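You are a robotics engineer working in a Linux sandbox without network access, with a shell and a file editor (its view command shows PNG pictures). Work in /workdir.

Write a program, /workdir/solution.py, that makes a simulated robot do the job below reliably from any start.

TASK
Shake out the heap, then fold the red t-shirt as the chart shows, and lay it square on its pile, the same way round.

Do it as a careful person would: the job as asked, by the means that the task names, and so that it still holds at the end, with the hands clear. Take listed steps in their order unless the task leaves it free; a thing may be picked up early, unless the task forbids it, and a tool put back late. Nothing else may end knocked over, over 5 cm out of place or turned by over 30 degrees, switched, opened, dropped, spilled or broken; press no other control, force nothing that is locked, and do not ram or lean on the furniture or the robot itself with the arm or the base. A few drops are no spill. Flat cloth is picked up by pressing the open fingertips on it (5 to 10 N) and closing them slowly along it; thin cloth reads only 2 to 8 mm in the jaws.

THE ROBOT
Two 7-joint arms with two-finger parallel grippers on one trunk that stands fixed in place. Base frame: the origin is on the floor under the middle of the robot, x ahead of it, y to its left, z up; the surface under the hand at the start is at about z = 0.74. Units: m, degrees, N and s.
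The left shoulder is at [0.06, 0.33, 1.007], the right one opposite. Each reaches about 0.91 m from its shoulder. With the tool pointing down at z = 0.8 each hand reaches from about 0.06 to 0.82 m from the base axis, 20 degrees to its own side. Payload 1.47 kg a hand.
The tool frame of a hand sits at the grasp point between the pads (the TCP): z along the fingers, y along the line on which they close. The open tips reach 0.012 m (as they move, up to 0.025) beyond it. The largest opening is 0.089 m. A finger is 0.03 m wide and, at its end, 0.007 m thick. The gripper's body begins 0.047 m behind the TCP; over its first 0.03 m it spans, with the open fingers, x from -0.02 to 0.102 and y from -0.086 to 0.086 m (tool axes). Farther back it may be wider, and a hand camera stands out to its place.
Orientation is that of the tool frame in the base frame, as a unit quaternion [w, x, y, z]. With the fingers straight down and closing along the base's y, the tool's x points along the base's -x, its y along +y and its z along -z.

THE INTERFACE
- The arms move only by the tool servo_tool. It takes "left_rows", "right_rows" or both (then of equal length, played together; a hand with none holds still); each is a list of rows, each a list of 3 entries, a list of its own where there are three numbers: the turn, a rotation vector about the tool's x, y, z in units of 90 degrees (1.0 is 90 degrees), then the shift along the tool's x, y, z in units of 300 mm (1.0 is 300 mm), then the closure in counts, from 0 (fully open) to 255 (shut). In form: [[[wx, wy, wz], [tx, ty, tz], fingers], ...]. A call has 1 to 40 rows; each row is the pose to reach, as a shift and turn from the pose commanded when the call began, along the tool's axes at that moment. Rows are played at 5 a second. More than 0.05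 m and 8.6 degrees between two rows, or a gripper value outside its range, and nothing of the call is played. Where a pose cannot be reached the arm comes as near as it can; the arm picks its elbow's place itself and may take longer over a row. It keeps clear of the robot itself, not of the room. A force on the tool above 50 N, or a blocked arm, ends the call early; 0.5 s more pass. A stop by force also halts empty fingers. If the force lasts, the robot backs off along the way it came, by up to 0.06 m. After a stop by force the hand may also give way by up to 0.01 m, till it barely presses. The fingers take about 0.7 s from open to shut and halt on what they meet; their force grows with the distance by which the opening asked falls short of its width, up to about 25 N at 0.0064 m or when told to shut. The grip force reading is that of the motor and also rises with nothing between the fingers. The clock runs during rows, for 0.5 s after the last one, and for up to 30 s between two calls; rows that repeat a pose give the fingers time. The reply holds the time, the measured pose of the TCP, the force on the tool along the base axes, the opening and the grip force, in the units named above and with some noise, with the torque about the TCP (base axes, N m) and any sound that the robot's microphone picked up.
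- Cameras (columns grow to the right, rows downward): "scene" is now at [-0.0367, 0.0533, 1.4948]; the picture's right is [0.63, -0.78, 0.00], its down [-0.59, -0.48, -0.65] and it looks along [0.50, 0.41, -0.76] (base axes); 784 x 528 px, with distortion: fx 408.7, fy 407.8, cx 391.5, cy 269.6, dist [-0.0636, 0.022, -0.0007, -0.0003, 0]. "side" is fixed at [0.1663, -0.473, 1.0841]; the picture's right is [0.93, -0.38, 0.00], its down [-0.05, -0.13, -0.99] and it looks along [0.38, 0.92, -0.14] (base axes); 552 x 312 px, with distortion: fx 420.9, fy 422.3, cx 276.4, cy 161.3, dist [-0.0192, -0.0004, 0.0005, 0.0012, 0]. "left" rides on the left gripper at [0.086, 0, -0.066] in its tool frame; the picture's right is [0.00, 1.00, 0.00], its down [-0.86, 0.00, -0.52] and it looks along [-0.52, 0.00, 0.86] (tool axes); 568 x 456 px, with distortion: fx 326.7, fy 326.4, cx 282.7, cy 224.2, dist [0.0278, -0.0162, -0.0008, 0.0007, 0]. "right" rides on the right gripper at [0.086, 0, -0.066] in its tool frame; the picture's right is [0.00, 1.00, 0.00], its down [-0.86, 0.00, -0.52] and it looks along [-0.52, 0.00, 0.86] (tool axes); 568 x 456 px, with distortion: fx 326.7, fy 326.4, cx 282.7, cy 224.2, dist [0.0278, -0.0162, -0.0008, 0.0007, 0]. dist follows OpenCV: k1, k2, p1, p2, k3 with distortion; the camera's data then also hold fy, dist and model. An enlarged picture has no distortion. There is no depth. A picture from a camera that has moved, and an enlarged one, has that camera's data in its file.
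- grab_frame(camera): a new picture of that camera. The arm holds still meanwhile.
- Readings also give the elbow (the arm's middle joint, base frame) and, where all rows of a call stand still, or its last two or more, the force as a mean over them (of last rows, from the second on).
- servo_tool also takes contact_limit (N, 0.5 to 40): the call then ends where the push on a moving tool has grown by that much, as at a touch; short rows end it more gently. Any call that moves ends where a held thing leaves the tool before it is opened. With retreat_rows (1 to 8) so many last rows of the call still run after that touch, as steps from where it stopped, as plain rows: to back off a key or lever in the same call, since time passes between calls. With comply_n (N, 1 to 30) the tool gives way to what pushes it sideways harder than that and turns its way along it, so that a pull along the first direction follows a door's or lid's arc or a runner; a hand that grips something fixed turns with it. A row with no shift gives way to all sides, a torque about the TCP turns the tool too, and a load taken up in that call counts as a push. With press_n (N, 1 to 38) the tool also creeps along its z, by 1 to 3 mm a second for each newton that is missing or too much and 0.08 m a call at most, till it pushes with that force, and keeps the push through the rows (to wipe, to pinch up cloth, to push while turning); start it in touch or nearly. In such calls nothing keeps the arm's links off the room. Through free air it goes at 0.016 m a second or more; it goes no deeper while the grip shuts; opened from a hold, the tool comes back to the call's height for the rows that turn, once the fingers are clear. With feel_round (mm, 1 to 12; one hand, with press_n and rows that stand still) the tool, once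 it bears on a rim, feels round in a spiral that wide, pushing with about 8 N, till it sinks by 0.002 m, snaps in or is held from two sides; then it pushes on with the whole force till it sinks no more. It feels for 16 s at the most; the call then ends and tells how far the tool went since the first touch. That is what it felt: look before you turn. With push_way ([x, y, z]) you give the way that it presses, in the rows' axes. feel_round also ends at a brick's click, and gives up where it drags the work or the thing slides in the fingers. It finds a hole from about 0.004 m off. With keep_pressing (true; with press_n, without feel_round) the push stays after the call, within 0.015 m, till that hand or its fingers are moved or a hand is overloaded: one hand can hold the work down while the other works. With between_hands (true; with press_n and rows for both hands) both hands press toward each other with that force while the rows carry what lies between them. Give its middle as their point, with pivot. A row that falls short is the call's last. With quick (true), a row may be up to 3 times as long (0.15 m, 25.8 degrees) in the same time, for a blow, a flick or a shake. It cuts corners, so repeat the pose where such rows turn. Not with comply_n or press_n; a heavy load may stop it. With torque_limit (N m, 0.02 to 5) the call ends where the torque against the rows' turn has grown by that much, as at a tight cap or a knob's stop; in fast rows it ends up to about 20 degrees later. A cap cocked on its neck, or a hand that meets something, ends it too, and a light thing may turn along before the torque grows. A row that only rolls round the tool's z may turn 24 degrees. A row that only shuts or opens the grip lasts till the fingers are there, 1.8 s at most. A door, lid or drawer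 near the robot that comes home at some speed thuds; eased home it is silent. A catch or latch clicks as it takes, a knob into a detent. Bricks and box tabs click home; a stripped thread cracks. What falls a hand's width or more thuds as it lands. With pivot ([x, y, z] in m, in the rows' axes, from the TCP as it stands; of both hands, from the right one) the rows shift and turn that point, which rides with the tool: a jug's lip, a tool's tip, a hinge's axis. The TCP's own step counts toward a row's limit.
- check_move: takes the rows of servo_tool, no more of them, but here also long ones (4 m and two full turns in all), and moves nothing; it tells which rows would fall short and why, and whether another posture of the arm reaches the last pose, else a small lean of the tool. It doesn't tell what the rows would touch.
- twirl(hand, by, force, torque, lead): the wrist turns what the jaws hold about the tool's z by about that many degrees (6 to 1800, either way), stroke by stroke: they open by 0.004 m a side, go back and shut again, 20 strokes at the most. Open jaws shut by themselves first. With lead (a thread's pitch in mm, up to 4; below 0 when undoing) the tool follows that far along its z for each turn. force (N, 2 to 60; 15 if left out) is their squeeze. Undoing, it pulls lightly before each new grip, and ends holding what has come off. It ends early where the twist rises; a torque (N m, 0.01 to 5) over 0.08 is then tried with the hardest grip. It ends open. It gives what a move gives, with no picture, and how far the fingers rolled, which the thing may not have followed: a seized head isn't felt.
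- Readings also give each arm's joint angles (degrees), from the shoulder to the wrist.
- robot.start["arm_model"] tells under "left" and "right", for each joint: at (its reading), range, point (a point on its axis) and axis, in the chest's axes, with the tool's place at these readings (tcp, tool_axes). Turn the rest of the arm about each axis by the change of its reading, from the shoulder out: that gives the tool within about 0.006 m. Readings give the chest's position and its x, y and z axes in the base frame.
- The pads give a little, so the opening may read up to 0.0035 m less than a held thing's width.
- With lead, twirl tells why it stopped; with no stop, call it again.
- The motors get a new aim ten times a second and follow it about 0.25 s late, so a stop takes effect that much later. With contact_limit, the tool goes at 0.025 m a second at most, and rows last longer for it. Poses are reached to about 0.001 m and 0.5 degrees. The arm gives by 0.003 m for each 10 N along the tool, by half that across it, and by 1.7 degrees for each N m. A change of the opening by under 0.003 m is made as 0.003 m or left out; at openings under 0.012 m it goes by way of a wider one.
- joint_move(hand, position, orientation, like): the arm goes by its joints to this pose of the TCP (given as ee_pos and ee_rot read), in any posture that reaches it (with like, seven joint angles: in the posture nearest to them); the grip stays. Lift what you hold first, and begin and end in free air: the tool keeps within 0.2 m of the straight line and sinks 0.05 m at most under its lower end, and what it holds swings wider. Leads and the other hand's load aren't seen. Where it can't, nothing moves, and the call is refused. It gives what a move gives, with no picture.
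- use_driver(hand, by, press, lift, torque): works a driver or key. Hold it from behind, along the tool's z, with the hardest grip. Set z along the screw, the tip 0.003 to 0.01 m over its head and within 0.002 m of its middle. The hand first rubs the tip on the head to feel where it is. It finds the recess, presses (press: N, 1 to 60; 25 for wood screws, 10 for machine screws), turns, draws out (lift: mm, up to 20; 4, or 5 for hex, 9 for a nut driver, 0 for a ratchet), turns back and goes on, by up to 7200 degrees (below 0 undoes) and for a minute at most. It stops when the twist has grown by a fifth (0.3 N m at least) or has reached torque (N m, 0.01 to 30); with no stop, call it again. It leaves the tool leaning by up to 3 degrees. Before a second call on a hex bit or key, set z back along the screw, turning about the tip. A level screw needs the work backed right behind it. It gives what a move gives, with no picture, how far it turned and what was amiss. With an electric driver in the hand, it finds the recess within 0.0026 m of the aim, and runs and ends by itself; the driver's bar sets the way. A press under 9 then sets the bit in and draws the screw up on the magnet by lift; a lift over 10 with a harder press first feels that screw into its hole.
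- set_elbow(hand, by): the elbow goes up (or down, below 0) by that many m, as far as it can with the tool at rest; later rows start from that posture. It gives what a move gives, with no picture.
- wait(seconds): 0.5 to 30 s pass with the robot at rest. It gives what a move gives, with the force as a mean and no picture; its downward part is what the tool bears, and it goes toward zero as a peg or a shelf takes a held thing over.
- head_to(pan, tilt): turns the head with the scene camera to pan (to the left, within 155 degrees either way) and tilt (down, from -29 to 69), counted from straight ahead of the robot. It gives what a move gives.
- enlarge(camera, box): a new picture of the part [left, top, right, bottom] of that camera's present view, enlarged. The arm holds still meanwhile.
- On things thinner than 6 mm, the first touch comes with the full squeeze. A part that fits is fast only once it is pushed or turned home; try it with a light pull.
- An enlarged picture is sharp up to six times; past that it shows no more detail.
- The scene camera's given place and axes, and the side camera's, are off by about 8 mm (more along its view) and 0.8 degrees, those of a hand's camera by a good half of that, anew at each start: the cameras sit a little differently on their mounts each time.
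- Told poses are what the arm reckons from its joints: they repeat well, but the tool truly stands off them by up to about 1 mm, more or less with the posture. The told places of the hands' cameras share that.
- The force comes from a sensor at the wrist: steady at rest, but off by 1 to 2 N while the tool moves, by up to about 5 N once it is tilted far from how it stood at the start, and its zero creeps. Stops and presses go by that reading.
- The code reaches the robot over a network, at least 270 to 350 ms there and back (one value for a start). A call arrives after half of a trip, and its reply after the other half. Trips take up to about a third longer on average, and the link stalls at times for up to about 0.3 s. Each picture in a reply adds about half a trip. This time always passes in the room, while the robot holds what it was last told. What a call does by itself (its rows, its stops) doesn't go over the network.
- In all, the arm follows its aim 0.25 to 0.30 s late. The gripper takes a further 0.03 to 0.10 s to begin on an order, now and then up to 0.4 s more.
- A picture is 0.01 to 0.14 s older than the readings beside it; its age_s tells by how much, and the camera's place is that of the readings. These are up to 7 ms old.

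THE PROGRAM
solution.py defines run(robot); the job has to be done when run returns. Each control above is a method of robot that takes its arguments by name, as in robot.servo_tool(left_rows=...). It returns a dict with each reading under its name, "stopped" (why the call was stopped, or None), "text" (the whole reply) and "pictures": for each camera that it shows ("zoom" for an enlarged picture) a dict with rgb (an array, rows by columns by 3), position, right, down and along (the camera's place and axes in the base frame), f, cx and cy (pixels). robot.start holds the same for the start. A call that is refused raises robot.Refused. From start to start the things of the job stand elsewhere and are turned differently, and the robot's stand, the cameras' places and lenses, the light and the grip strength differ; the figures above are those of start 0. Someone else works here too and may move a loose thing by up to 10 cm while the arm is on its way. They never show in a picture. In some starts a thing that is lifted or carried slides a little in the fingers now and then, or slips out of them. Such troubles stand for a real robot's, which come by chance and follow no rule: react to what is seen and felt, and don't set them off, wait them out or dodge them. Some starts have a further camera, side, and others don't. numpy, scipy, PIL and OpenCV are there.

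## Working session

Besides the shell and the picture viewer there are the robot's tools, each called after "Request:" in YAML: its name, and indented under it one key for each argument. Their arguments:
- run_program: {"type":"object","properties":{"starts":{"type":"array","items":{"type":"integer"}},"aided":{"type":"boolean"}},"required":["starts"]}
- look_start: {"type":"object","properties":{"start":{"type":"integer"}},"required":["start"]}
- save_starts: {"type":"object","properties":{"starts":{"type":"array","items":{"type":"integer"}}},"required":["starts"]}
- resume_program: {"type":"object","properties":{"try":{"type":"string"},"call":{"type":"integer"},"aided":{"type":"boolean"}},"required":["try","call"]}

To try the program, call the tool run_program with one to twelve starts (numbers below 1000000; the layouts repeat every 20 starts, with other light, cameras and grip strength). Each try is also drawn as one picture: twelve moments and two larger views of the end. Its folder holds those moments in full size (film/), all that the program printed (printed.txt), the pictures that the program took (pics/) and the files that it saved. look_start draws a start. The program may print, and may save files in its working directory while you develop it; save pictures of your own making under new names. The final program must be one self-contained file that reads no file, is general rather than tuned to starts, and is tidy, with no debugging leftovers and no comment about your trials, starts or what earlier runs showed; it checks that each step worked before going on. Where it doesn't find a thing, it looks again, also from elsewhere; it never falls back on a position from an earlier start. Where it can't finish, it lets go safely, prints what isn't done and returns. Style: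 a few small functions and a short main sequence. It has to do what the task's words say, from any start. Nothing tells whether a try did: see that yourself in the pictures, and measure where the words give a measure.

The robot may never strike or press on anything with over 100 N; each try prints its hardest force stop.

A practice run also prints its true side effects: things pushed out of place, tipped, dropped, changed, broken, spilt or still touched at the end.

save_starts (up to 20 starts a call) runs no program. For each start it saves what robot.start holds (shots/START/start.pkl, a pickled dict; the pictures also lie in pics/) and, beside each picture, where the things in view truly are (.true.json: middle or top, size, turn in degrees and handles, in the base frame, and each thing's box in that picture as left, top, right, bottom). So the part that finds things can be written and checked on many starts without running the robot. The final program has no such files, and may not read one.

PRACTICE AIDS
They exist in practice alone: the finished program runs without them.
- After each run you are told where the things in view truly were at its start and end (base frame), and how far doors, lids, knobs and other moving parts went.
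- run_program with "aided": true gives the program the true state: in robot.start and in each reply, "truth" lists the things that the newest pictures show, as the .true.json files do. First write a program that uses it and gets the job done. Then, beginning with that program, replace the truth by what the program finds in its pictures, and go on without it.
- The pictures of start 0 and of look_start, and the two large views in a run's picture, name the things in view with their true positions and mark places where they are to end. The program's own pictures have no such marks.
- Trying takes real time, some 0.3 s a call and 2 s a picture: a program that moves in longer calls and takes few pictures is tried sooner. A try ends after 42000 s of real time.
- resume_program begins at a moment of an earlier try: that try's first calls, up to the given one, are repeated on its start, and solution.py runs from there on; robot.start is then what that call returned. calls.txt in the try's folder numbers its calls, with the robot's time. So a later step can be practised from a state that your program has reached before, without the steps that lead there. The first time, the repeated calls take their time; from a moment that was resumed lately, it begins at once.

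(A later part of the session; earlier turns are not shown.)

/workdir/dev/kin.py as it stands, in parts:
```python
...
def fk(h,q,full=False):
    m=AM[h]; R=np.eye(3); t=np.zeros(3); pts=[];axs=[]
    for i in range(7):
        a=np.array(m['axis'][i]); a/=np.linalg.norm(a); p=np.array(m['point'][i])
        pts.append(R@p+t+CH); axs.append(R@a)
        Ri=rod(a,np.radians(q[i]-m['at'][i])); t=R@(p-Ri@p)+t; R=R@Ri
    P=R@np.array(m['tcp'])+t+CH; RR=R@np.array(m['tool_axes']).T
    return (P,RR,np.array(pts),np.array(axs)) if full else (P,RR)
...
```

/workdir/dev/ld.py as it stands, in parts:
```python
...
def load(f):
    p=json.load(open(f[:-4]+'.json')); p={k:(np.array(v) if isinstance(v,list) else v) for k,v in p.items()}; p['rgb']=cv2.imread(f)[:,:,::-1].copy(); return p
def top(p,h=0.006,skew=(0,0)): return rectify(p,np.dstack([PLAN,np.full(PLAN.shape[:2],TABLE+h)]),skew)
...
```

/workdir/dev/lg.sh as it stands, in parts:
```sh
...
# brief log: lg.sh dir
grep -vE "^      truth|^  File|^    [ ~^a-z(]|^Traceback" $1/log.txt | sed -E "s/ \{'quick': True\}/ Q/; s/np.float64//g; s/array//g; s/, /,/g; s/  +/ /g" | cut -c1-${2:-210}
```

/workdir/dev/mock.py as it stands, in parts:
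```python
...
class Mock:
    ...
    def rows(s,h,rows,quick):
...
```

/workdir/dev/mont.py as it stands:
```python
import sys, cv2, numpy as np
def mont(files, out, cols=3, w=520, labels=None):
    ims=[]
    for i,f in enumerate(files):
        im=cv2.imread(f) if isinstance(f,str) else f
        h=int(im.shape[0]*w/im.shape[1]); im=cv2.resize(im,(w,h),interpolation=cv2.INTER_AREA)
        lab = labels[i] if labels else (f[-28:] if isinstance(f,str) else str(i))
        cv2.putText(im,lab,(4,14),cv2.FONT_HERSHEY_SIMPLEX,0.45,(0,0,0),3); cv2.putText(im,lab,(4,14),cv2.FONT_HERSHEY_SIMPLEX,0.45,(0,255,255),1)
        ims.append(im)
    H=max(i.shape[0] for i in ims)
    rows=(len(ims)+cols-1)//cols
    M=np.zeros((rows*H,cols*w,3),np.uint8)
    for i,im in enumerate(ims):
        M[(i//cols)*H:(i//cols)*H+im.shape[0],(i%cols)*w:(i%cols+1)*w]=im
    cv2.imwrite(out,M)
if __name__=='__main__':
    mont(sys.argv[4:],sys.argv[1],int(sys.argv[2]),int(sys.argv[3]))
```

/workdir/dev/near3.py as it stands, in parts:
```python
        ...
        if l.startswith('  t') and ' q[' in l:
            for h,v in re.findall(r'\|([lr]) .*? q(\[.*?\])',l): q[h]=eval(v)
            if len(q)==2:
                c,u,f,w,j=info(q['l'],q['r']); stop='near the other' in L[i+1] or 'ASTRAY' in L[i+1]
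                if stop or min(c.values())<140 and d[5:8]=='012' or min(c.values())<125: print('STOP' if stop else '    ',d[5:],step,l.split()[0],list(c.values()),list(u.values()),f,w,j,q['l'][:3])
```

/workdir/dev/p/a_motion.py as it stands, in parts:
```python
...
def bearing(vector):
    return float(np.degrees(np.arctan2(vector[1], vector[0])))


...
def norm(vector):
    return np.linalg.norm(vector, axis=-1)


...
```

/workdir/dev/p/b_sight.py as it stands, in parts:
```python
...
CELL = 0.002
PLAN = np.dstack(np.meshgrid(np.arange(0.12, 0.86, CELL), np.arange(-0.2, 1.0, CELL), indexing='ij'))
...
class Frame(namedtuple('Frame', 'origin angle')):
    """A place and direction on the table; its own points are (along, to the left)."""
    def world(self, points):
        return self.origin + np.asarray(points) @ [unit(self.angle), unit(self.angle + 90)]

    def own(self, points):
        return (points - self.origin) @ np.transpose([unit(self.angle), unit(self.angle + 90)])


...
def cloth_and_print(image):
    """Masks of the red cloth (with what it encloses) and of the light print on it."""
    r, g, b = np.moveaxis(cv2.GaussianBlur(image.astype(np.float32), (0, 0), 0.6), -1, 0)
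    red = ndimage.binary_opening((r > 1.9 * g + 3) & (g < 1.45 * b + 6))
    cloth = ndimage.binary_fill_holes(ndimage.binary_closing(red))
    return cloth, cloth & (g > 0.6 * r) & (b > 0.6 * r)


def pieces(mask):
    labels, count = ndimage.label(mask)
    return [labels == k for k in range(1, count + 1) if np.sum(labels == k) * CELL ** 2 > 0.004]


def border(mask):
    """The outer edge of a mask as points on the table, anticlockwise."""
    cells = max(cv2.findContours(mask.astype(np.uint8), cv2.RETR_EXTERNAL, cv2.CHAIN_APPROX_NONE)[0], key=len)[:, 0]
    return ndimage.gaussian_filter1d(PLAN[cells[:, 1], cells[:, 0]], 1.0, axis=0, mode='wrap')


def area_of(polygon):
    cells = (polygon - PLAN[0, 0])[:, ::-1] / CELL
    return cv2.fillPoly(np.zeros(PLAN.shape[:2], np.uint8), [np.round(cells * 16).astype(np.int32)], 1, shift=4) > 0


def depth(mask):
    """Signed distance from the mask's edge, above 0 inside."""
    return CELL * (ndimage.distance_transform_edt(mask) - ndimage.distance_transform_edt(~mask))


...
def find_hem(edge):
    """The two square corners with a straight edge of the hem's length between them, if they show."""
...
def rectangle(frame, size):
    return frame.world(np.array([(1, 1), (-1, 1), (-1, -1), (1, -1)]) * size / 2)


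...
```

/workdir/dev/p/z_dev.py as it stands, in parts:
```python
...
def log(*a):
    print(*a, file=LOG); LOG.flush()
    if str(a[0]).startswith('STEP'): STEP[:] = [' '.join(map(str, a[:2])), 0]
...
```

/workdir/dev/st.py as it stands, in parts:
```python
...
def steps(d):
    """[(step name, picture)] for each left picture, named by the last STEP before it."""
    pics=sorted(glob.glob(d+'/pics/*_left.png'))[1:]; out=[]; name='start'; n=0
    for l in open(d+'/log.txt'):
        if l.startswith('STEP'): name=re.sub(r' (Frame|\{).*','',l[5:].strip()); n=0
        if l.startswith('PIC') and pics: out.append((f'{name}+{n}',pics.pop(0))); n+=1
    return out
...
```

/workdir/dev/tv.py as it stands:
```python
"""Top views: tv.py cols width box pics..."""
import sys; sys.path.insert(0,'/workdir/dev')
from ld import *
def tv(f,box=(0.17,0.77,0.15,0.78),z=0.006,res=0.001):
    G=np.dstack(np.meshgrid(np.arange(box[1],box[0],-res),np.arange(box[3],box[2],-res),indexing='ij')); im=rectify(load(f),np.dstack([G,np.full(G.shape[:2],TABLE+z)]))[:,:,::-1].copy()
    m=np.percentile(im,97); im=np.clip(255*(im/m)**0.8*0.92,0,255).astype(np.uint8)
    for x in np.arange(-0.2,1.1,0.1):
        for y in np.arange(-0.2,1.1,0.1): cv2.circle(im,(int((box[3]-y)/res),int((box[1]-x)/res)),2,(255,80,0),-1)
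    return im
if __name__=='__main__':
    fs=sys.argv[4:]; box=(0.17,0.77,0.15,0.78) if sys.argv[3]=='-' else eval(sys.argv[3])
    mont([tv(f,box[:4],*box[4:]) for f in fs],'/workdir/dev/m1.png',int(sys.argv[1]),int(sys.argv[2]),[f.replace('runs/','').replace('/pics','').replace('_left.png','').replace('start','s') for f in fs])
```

View /workdir/dev/m1.png

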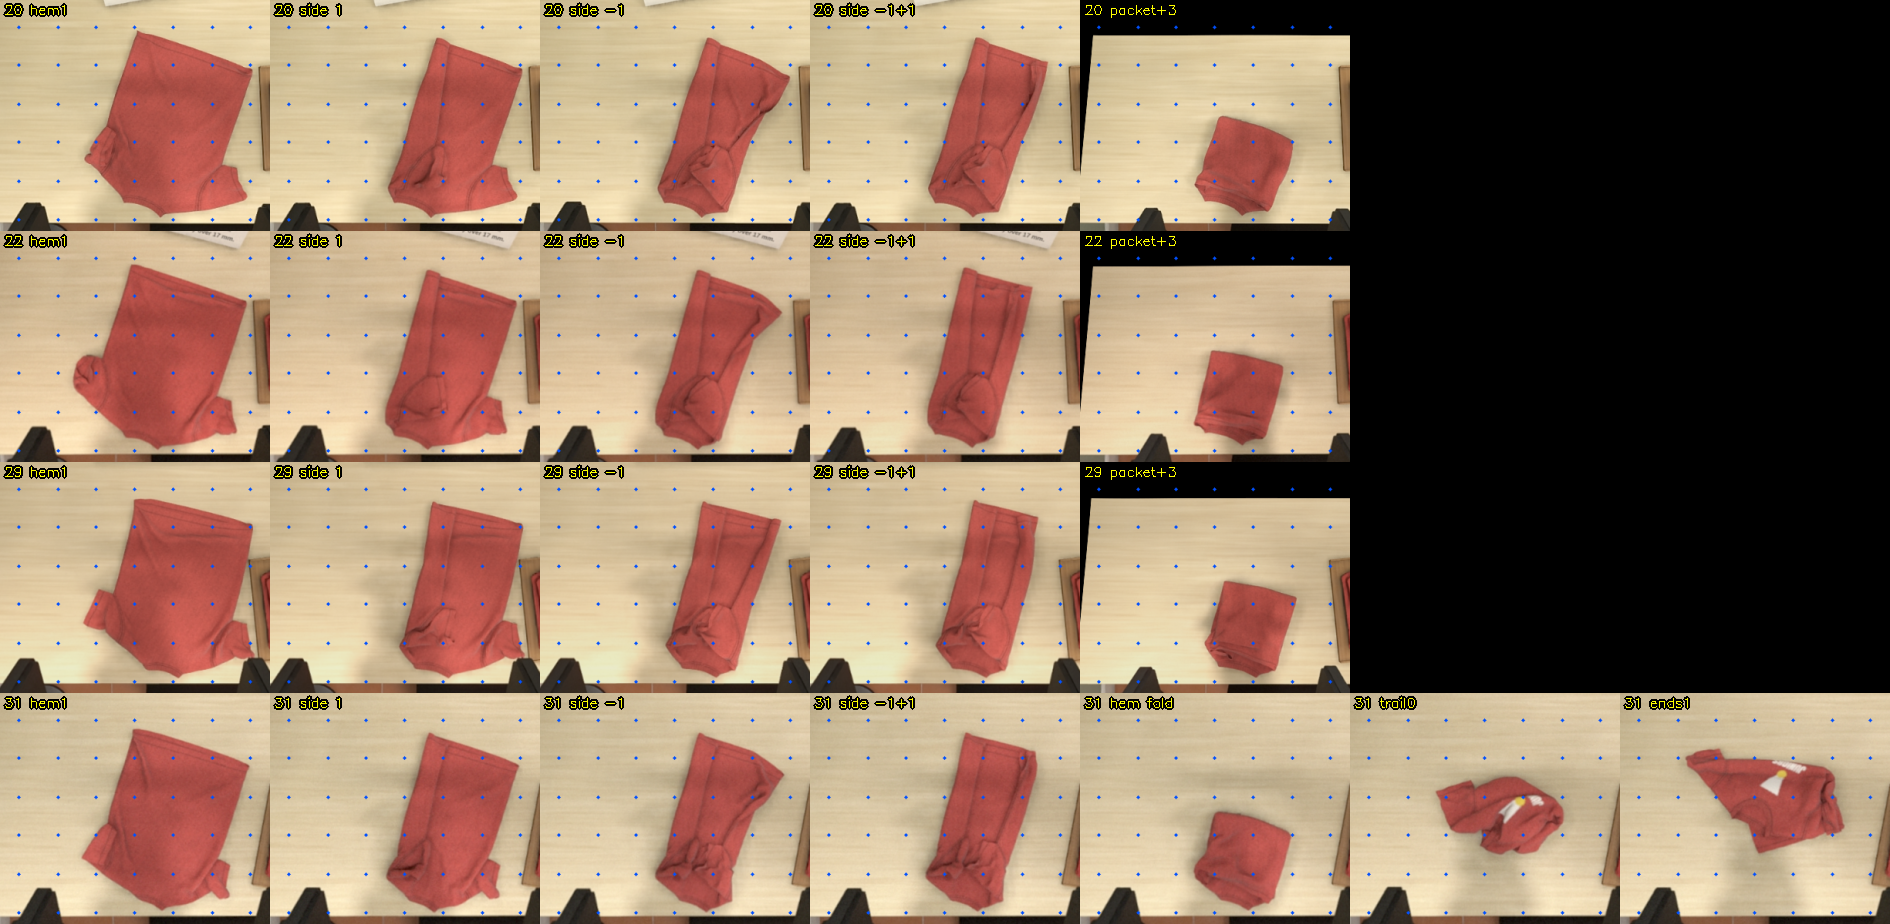

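```bash
cd /workdir && cat dev/ld.py | head -40; grep -m3 "      truth \[" runs/012_start23/log.txt | cut -c1-400; cat > dev/t_face2.py <<'EOF'
import sys; sys.path.insert(0,'/workdir/dev')
from st import *
import ld, pickle
ld.log=lambda *a:None
out=[]
for d in sorted(glob.glob('runs/01[012]_start*'),key=lambda d:(d[:8],int(d.split('start')[1]))):
    txt=open(d+'/log.txt').read(); m=re.search(r'^pile.*?array\(\[(.*?)\]\).*?float64\((.*?)\)',txt,re.M); pf=Frame(np.array(eval(m[1])),float(m[2]))
    off=-depth(area_of(rectangle(pf,np.array([0.25,0.22]))))
    tr=[]; L=txt.split('\n')
    for i,l in enumerate(L):
        if l.startswith('PIC'):
            m=re.match(r'      truth (\[\[.*?\]\]) neck (\[.*?\]|None)',L[i+1]); tr.append((eval(m[1]),eval(m[2])) if m else None)
    for k,(n,f) in enumerate(steps(d)):
        if k<3 or n.startswith(('side','smoothed','hem fold','end+','turn+','packet')): continue
        im=top(load(f),0.005); ps=[p for p in pieces(cloth_and_print(im)[0]&(off>0.012)) if (off[p]>0.08).any()]
        if not ps: continue
        mask=max(ps,key=lambda p:off[p].sum()); edge=border(mask); hem=find_hem(edge)
        if hem is not None: out.append((d[5:8],d.split('start')[1],n,im,mask,hem,tr[k]))
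pickle.dump(out,open('dev/hems.pkl','wb')); print(len(out))
EOF
python3 dev/t_face2.py | tail -1
```

```text
"""Loads the dev program's functions and real pictures."""
import sys, json, glob, os; sys.path.insert(0,'/workdir/dev')
from mont import mont
_d=os.getcwd(); os.chdir('/tmp')
exec(''.join(open(f'/workdir/dev/p/{f}.py').read() for f in ('a_motion','b_sight','c_job','z_dev','v'))); os.chdir(_d)
def load(f):
    p=json.load(open(f[:-4]+'.json')); p={k:(np.array(v) if isinstance(v,list) else v) for k,v in p.items()}; p['rgb']=cv2.imread(f)[:,:,::-1].copy(); return p
def top(p,h=0.006,skew=(0,0)): return rectify(p,np.dstack([PLAN,np.full(PLAN.shape[:2],TABLE+h)]),skew)
def show(im): return np.ascontiguousarray(im[::-1,::-1,::-1])
      truth [[0.516, 0.421, 0.741], [0.444, 0.412, 0.741], [0.387, 0.514, 0.741], [0.492, 0.339, 0.741]] neck [0.353, 0.438, 0.745] open 0.2 top 0.851 centre [0.437, 0.416, 0.772] corners [[0.338, 0.46, 0.742], [0.507, 0.317, 0.744], [0.538, 0.365, 0.744], [0.389, 0.533, 0.748]]
      truth [[0.516, 0.421, 0.741], [0.444, 0.412, 0.741], [0.387, 0.514, 0.741], [0.492, 0.339, 0.741]] neck [0.353, 0.438, 0.745] open 0.2 top 0.851 centre [0.437, 0.416, 0.772] corners [[0.338, 0.46, 0.742], [0.507, 0.317, 0.744], [0.538, 0.365, 0.744], [0.389, 0.533, 0.748]]
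      truth [[0.516, 0.421, 0.741], [0.444, 0.412, 0.741], [0.387, 0.514, 0.741], [0.492, 0.339, 0.741]] neck [0.353, 0.438, 0.745] open 0.2 top 0.851 centre [0.437, 0.416, 0.772] corners [[0.338, 0.46, 0.742], [0.507, 0.317, 0.744], [0.538, 0.365, 0.744], [0.389, 0.533, 0.748]]
106
```

```bash
cd /workdir && cat > dev/t_face3.py <<'EOF'
import sys; sys.path.insert(0,'/workdir/dev')
from st import *
import pickle
D=pickle.load(open('dev/hems.pkl','rb')); rows=[]
for run,s,n,im,mask,hem,tr in D:
    c=np.array(tr[0])[:,:2]; sa=0.5*np.sum(c[:,0]*np.roll(c[:,1],-1)-c[:,1]*np.roll(c[:,0],-1))
    fr=Frame(hem[0],bearing(hem[1]-hem[0]))
    light=cloth_and_print(im)[1]&mask; own=fr.own(PLAN[light])
    if len(own)>5:
        near=own[own[:,1]<np.percentile(own[:,1],1)+0.02]; w=np.ptp(near[:,0]); y0=np.percentile(own[:,1],1); x0=near[:,0].mean()
    else: w=y0=x0=0
    rows.append((sa,run,s,n[:14],round(w*1000),round(y0*1000),round(x0*1000),len(own),im,mask,light,fr))
rows.sort(key=lambda r:(r[0]>0,r[4]))
for sg in (0,1): print([ (r[4],r[5],r[7]) for r in rows if (r[0]>0)==sg])
ims=[];labs=[]
for r in rows:
    if r[7]==0: continue
    G=r[11].world(np.dstack(np.meshgrid(np.arange(0.38,-0.08,-0.002),np.arange(0.46,-0.03,-0.002),indexing='xy')))
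    mp=((G-PLAN[0,0])/CELL)[...,::-1].astype(np.float32); v=r[8].copy(); v[r[10]]=(0,255,255)
    ims.append(cv2.remap(v,mp,None,cv2.INTER_LINEAR)[:,:,::-1].copy()); labs.append(f"{'+' if r[0]>0 else '-'}{r[1][1:]} {r[2]} {r[4]}")
print(len(ims)); mont(ims,'dev/m1.png',12,160,labs)
EOF
python3 dev/t_face3.py
```

```text
[(0, 0, 0), (0, 0, 0), (0, 0, 0), (0, 0, 0), (0, 0, 0), (0, 0, 0), (0, 0, 0), (0, 0, 0), (0, 0, 0), (0, 0, 0), (0, 0, 0), (0, 0, 0), (0, 0, 0), (0, 0, 0), (0, 0, 0), (0, 0, 0), (0, 0, 0), (0, 0, 0), (0, 0, 0), (0, 0, 0), (0, 0, 0), (0, 0, 0), (0, 0, 0), (0, 0, 0), (0, 0, 0), (0, 0, 0), (0, 0, 0), (0, 0, 0), (0, 0, 0), (0, 0, 0), (0, 0, 0), (0, 0, 0), (0, 0, 0), (0, 0, 0), (0, 0, 0), (0, 0, 0), (0, 0, 0), (0, 0, 0), (0, 0, 0), (0, 0, 0), (0, 0, 0), (0, 0, 0), (0, 0, 0), (0, 0, 0), (0, 0, 0), (0, 0, 0), (0, 0, 0), (0, 0, 0), (0, 0, 0), (0, 0, 0), (0, 0, 0), (0, 0, 0), (0, 0, 0), (0, 0, 0), (0, 0, 0)]
[(0, 0, 0), (0, 0, 0), (0, 0, 0), (0, 0, 0), (0, 0, 0), (0, 0, 0), (0, 0, 0), (0, 0, 0), (0, 0, 0), (0, 0, 0), (0, 0, 0), (0, 0, 0), (0, 0, 0), (0, 0, 0), (0, 0, 0), (0, 0, 0), (0, 0, 0), (0, 0, 0), (0, 0, 0), (0, 0, 0), (0, 0, 0), (0, 0, 0), (33, 128, 684), (58, 151, 472), (73, 152, 505), (83, 225, 844), (84, 224, 879), (85, 212, 977), (85, 214, 697), (85, 214, 507), (86, 214, 500), (87, 224, 1035), (87, 215, 496), (87, 218, 752), (87, 226, 1005), (87, 210, 779), (87, 211, 776), (87, 210, 780), (87, 218, 778), (88, 215, 527), (88, 219, 487), (88, 215, 532), (88, 214, 475), (88, 212, 531), (89, 216, 518), (89, 227, 1110), (89, 213, 738), (90, 218, 472), (90, 215, 558), (91, 220, 562), (92, 218, 555)]
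29
```

View /workdir/dev/m1.png

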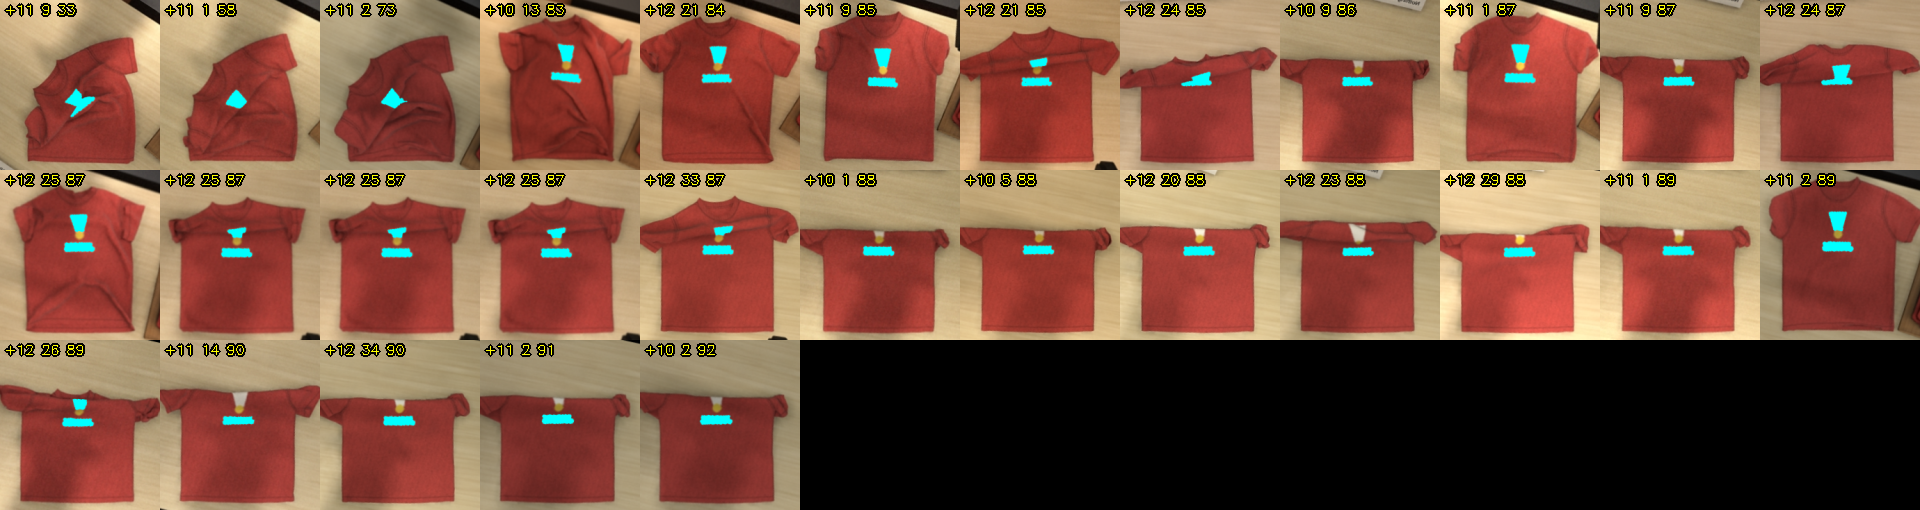

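```bash
cd /workdir && sed -i 's/if r\[7\]==0: continue/if (r[7]==0)!=(len(sys.argv)>1): continue/; s/{r\[2\]} {r\[4\]}/{r[2]} {r[3][:4]} {r[4]}/' dev/t_face3.py && python3 dev/t_face3.py z | tail -1
```

```text
77
```

View /workdir/dev/m1.png

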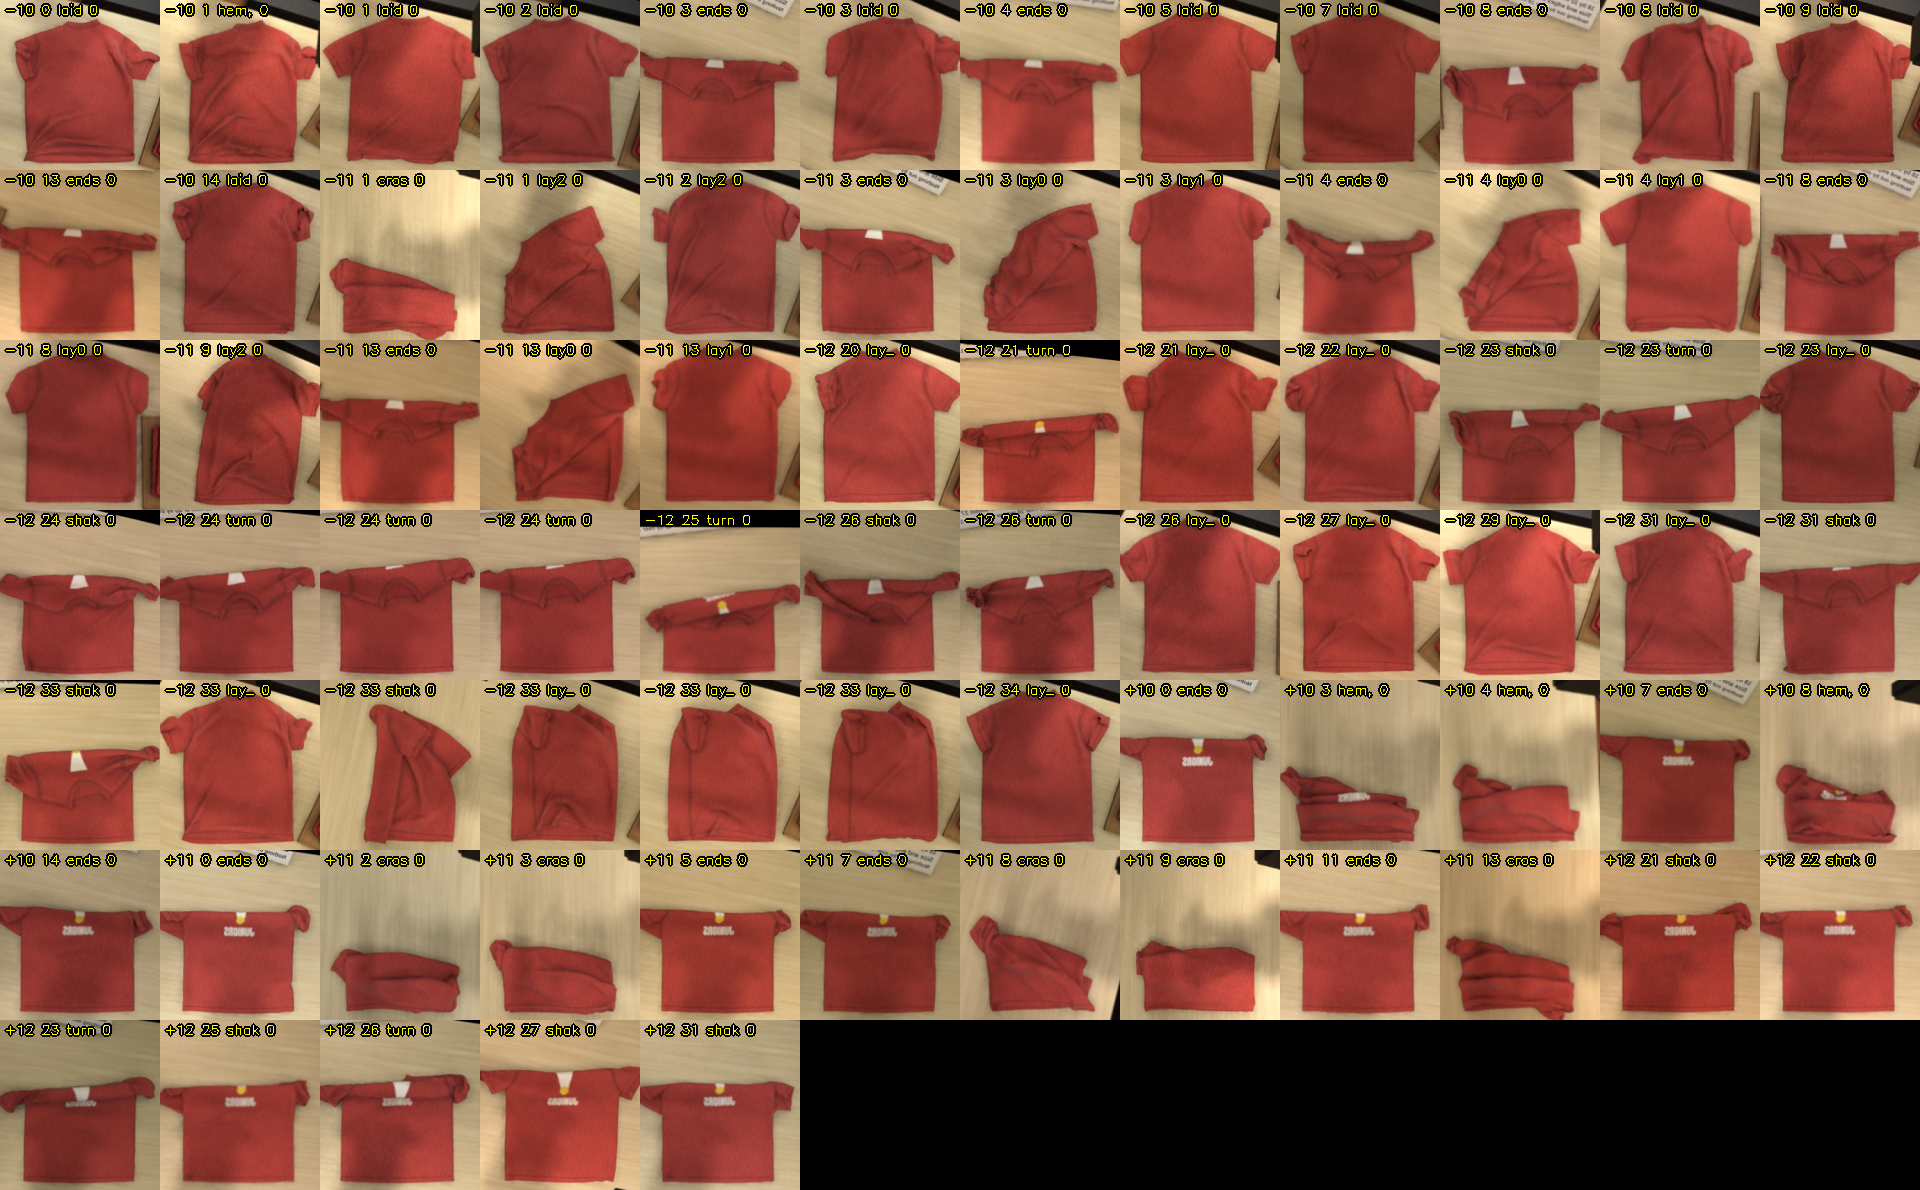

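```bash
cd /workdir && grep -hE "^STEP (lay_by_hem|turn_round)" runs/012_*/log.txt | sed -E 's/array//g; s/[(){}]//g' | sort | cut -c1-100; grep -h "turned" runs/012_*/log.txt | sed -E 's/array//g; s/[(){}]//g; s/Spotxy=//g; s/(\.[0-9]{3})[0-9]+/\1/g'| head -20; cat > /tmp/w.py <<'EOF'
import sys,re,glob; sys.path.insert(0,'/workdir/dev')
from kin import *
from collections import defaultdict
best=defaultdict(list)
for d in sorted(glob.glob('runs/012_start*')):
    L=open(d+'/log.txt').read().split('\n'); step=''; q={}; m={}
    for i,l in enumerate(L):
        if l.startswith('STEP'): step=re.sub(r'\d.*','',l[5:20])
        if l.startswith('  t') and ' q[' in l:
            for h,v in re.findall(r'\|([lr]) .*? q(\[.*?\])',l): q[h]=eval(v)
            if len(q)==2:
                P,R=fk('right',q['r']); w=P-0.236*R[:,2]; dd=int(1000*np.linalg.norm(w[:2]-[0.06,0.33]))
                if 'near the other' in L[i+1]: print('stop',d[-2:],step,dd,q['l'][0])
                elif dd<m.get(step,(999,))[0]: m[step]=(dd,q['l'][0])
    for k,v in m.items(): best[k].append(v)
for k,v in best.items(): print(k,sorted(v)[:8])
EOF
python3 /tmp/w.py
```

```text
STEP lay_by_hem1 'left': [0.304, 0.722], -12, 'right': [0.25 , 0.461], -12
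STEP lay_by_hem1 'left': [0.334, 0.701], -5, 'right': [0.312, 0.428], -5
STEP lay_by_hem1 'left': [0.335, 0.727], -9, 'right': [0.29 , 0.458], -9
STEP lay_by_hem1 'left': [0.335, 0.731], -9, 'right': [0.294, 0.462], -9
STEP lay_by_hem1 'left': [0.335, 0.744], -10, 'right': [0.286, 0.475], -10
STEP lay_by_hem1 'left': [0.34 , 0.722], -7, 'right': [0.305, 0.456], -7
STEP lay_by_hem2 'left': [0.305, 0.717], -8, 'right': [0.265, 0.44 ], -8
STEP lay_by_hem2 'left': [0.388, 0.667], -6, 'right': [0.358, 0.398], -6
STEP lay_by_hem2 'left': [0.396, 0.626], 0, 'right': [0.395, 0.354], 0
STEP lay_by_hem2 'left': [0.547, 0.285], 79, 'right': [0.344, 0.324], 79
STEP lay_by_hem3 'left': [0.689, 0.51 ], 162, 'right': [0.61 , 0.274], 162
STEP lay_by_hem4 'left': [0.279, 0.665], -8, 'right': [0.241, 0.394], -8
STEP lay_by_hem4 'left': [0.299, 0.688], -4, 'right': [0.279, 0.407], -4
STEP lay_by_hem4 'left': [0.341, 0.714], -9, 'right': [0.298, 0.442], -9
STEP lay_by_hem4 'left': [0.342, 0.717], -13, 'right': [0.279, 0.447], -13
STEP lay_by_hem4 'left': [0.676, 0.509], 166, 'right': [0.613, 0.263], 166
STEP turn_round1 'left': [0.576, 0.758], -82, 'right': [0.53 , 0.308], 89
STEP turn_round1 'left': [0.586, 0.75 ], -73, 'right': [0.532, 0.3  ], 79
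STEP turn_round1 'left': [0.606, 0.711], -116, 'right': [0.554, 0.28 ], 116
STEP turn_round1 'left': [0.606, 0.731], -102, 'right': [0.518, 0.294], 64
STEP turn_round1 'left': [0.606, 0.767], -97, 'right': [0.528, 0.308], 81
STEP turn_round1 'left': [0.614, 0.731], -114, 'right': [0.48 , 0.304], 48
STEP turn_round2 'left': [0.602, 0.759], -75, 'right': [0.532, 0.289], 82
STEP turn_round2 'left': [0.614, 0.732], -98, 'right': [0.55 , 0.299], 106
STEP turn_round2 'left': [0.624, 0.728], -97, 'right': [0.528, 0.294], 92
STEP turn_round3 'left': [0.368, 0.607], -86, 'right': [0.246, 0.259], 46
STEP turn_round3 'left': [0.408, 0.661], -105, 'right': [0.254, 0.213], 57
STEP turn_round3 'left': [0.6  , 0.738], -56, 'right': [0.534, 0.277], 76
STEP turn_round3 'left': [0.604, 0.712], -66, 'right': [0.554, 0.293], 120
STEP turn_round3 'left': [0.62 , 0.736], -77, 'right': [0.558, 0.278], 74
STEP turn_round4 'left': [0.634, 0.738], -103, 'right': [0.516, 0.286], 90
  turned 'left': [0.311, 0.448], inward=-27.034, 'right': [0.618, 0.271], inward=104.612
  turned 'left': [0.307, 0.464], inward=-38.144, 'right': [0.602, 0.264], inward=98.089
  turned 'left': [0.311, 0.45 ], inward=-23.088, 'right': [0.61 , 0.275], inward=108.434
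  turned 'left': [0.3  , 0.448], inward=-8.394, 'right': [0.606, 0.26 ], inward=89.585
  turned 'left': [0.3  , 0.442], inward=-27.376, 'right': [0.622, 0.26 ], inward=132.418
  turned 'left': [0.319, 0.442], inward=-18.309, 'right': [0.612, 0.261], inward=114.411
  turned 'left': [0.3  , 0.452], inward=-8.290, 'right': [0.618, 0.265], inward=124.139
  turned 'left': [0.312, 0.448], inward=-8.644, 'right': [0.62 , 0.268], inward=110.437
  turned 'left': [0.308, 0.444], inward=-7.269, 'right': [0.612, 0.273], inward=96.374
  turned 'left': [0.298, 0.443], inward=-27.983, 'right': [0.612, 0.273], inward=95.795
  turned 'left': [0.338, 0.464], inward=-7.852, 'right': [0.618, 0.282], inward=111.587
  turned 'left': [0.305, 0.478], inward=-0.081, 'right': [0.618, 0.276], inward=106.134
  turned 'left': [0.308, 0.444], inward=-9.394, 'right': [0.626, 0.268], inward=116.564
  turned 'left': [0.3  , 0.478], inward=-48.706, 'right': [0.602, 0.263], inward=101.865
  turned 'left': [0.307, 0.458], inward=-19.503, 'right': [0.624, 0.265], inward=115.605
stop 25 lay_by_hem 130 -28
stop 27 hem fold 161 -31
stop 27 hem fold 156 -31
stop 27 hem fold 150 -31
stop 27 shake_by_ends 209 -75
stop 31 hem fold 161 -39
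stop 33 hem fold 142 -12
stop 33 hem fold 140 -6
stop 33 hem fold 140 -6
 [(639, -5), (643, -6), (643, -5), (643, 23), (645, -6), (645, -5), (645, 2), (645, 17)]
shake_by_ends [(213, -40), (216, -28), (305, 2), (306, -2), (307, 2), (307, 6), (308, 12), (309, -6)]
lay_by_hem [(127, -15), (141, -12), (152, -18), (154, -28), (160, -36), (160, -30), (165, -34), (166, -34)]
side  [(641, 1), (643, 10), (643, 14), (643, 26), (644, -4), (644, 6), (645, 3), (645, 20)]
side - [(643, -19), (643, 14), (643, 20), (643, 31), (644, -21), (644, 14), (644, 24), (645, 23)]
hem fold [(147, -30), (160, -30), (162, -39), (163, -33), (164, -46), (167, -33), (176, -35), (177, -48)]
packet [(638, 13), (641, -4), (642, 0), (643, -5), (643, -4), (643, 13), (646, -4)]
turn [(348, -13), (358, -24), (360, -12), (364, -2), (372, -37), (374, -14), (375, -20)]
end [(639, 13), (644, -11), (644, 22), (645, 14), (645, 17), (646, 10), (650, 7)]
turn_round [(203, 79), (224, 0), (258, 8), (259, -9), (259, -5), (260, 16)]
trail [(638, -2), (641, 11), (645, -40), (649, -7)]
```

```bash
cd /workdir && grep -h "^on pile" runs/012_*/log.txt | sed -E 's/(\.[0-9]{3})[0-9]+/\1/g'; grep -h "^pile" runs/012_start2[0-3]/log.txt | sed -E 's/np.float64//g; s/array//g; s/(\.[0-9]{3})[0-9]+/\1/g'; python3 dev/en.py 012
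```

```text
on pile [0.002 0.002] 3.5 [0.235 0.208] extent [-0.118 -0.109] [0.131 0.112] ball [-0.033  0.03 ]
on pile [ 0.003 -0.002] -1.5 [0.227 0.195] extent [-0.113 -0.104] [0.125 0.096] ball [-0.037  0.009]
on pile [ 0.005 -0.001] -2.0 [0.231 0.192] extent [-0.113 -0.105] [0.126 0.097] ball [-0.041  0.015]
on pile [0.003 0.005] 1.0 [0.231 0.192] extent [-0.114 -0.097] [0.126 0.103] ball [-0.038  0.012]
on pile [0.003 0.007] 1.0 [0.225 0.195] extent [-0.111 -0.094] [0.126 0.106] ball [-0.041  0.019]
on pile [ 0.003 -0.   ] 0.5 [0.236 0.19 ] extent [-0.118 -0.098] [0.126 0.099] ball [-0.035  0.01 ]
on pile [0.003 0.005] -1.0 [0.231 0.196] extent [-0.115 -0.098] [0.127 0.11 ] ball [-0.038  0.024]
pile Pile(frame=Frame(origin=([0.467, 0.062]), angle=(3.468)), size=([0.216, 0.179]), height=(0.047)) skew [0.002 0.   ]
pile Pile(frame=Frame(origin=([0.467, 0.062]), angle=(3.576)), size=([0.217, 0.18 ]), height=(0.046)) skew [ 0.002 -0.   ]
pile Pile(frame=Frame(origin=([0.393, 0.058]), angle=(15.058)), size=([0.222, 0.182]), height=(0.039)) skew [-0.013 -0.002]
pile Pile(frame=Frame(origin=([0.393, 0.058]), angle=(15.226)), size=([0.222, 0.183]), height=(0.037)) skew [-0.012 -0.002]
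pile Pile(frame=Frame(origin=([0.458, 0.076]), angle=(3.802)), size=([0.218, 0.18 ]), height=(0.042)) skew [ 0.003 -0.003]
pile Pile(frame=Frame(origin=([0.458, 0.075]), angle=(3.366)), size=([0.218, 0.182]), height=(0.040)) skew [ 0.004 -0.003]
pile Pile(frame=Frame(origin=([0.355, 0.032]), angle=(1.060)), size=([0.22 , 0.182]), height=(0.036)) skew [ 0.016 -0.005]
pile Pile(frame=Frame(origin=([0.355, 0.032]), angle=(1.123)), size=([0.22 , 0.181]), height=(0.039)) skew [ 0.015 -0.004]
20 top 0.824 centre [-9. 11.] corners [[-109, 95], [-94, -103], [110, -74], [102, 109]] packet [0.216, 0.203, 0.01, 0.004, 0.974] pile err [2. 2.] -0.4
21 top 0.824 centre [-3. -1.] corners [[-100, 80], [-98, -91], [93, -101], [114, 85]] packet [0.209, 0.181, 0.007, 0.002, 0.98] pile err [2. 3.] -0.8
22 top 0.827 centre [-7. -1.] corners [[-99, 93], [-105, -89], [84, -96], [103, 88]] packet [0.21, 0.187, 0.01, 0.002, 0.982] pile err [1. 1.] -0.6
23 top 0.825 centre [-9.  6.] corners [[-104, 97], [-104, -87], [112, -78], [107, 101]] packet [0.213, 0.188, 0.007, 0.003, 0.982] pile err [3. 1.] 0.1
26 top 0.828 centre [-8.  7.] corners [[-99, -90], [95, -88], [104, 103], [-101, 100]] packet [0.208, 0.195, 0.011, 0.004, 0.983] pile err [1. 3.] 0.1
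29 top 0.825 centre [-8. -0.] corners [[-99, 90], [-106, -93], [106, -91], [95, 98]] packet [0.216, 0.186, 0.007, 0.008, 0.974] pile err [1. 3.] -0.2
34 top 0.826 centre [-12.   9.] corners [[-104, 107], [-99, -97], [109, -78], [124, 83]] packet [0.209, 0.203, 0.011, 0.005, 0.965] pile err [1. 2.] 0.0
```

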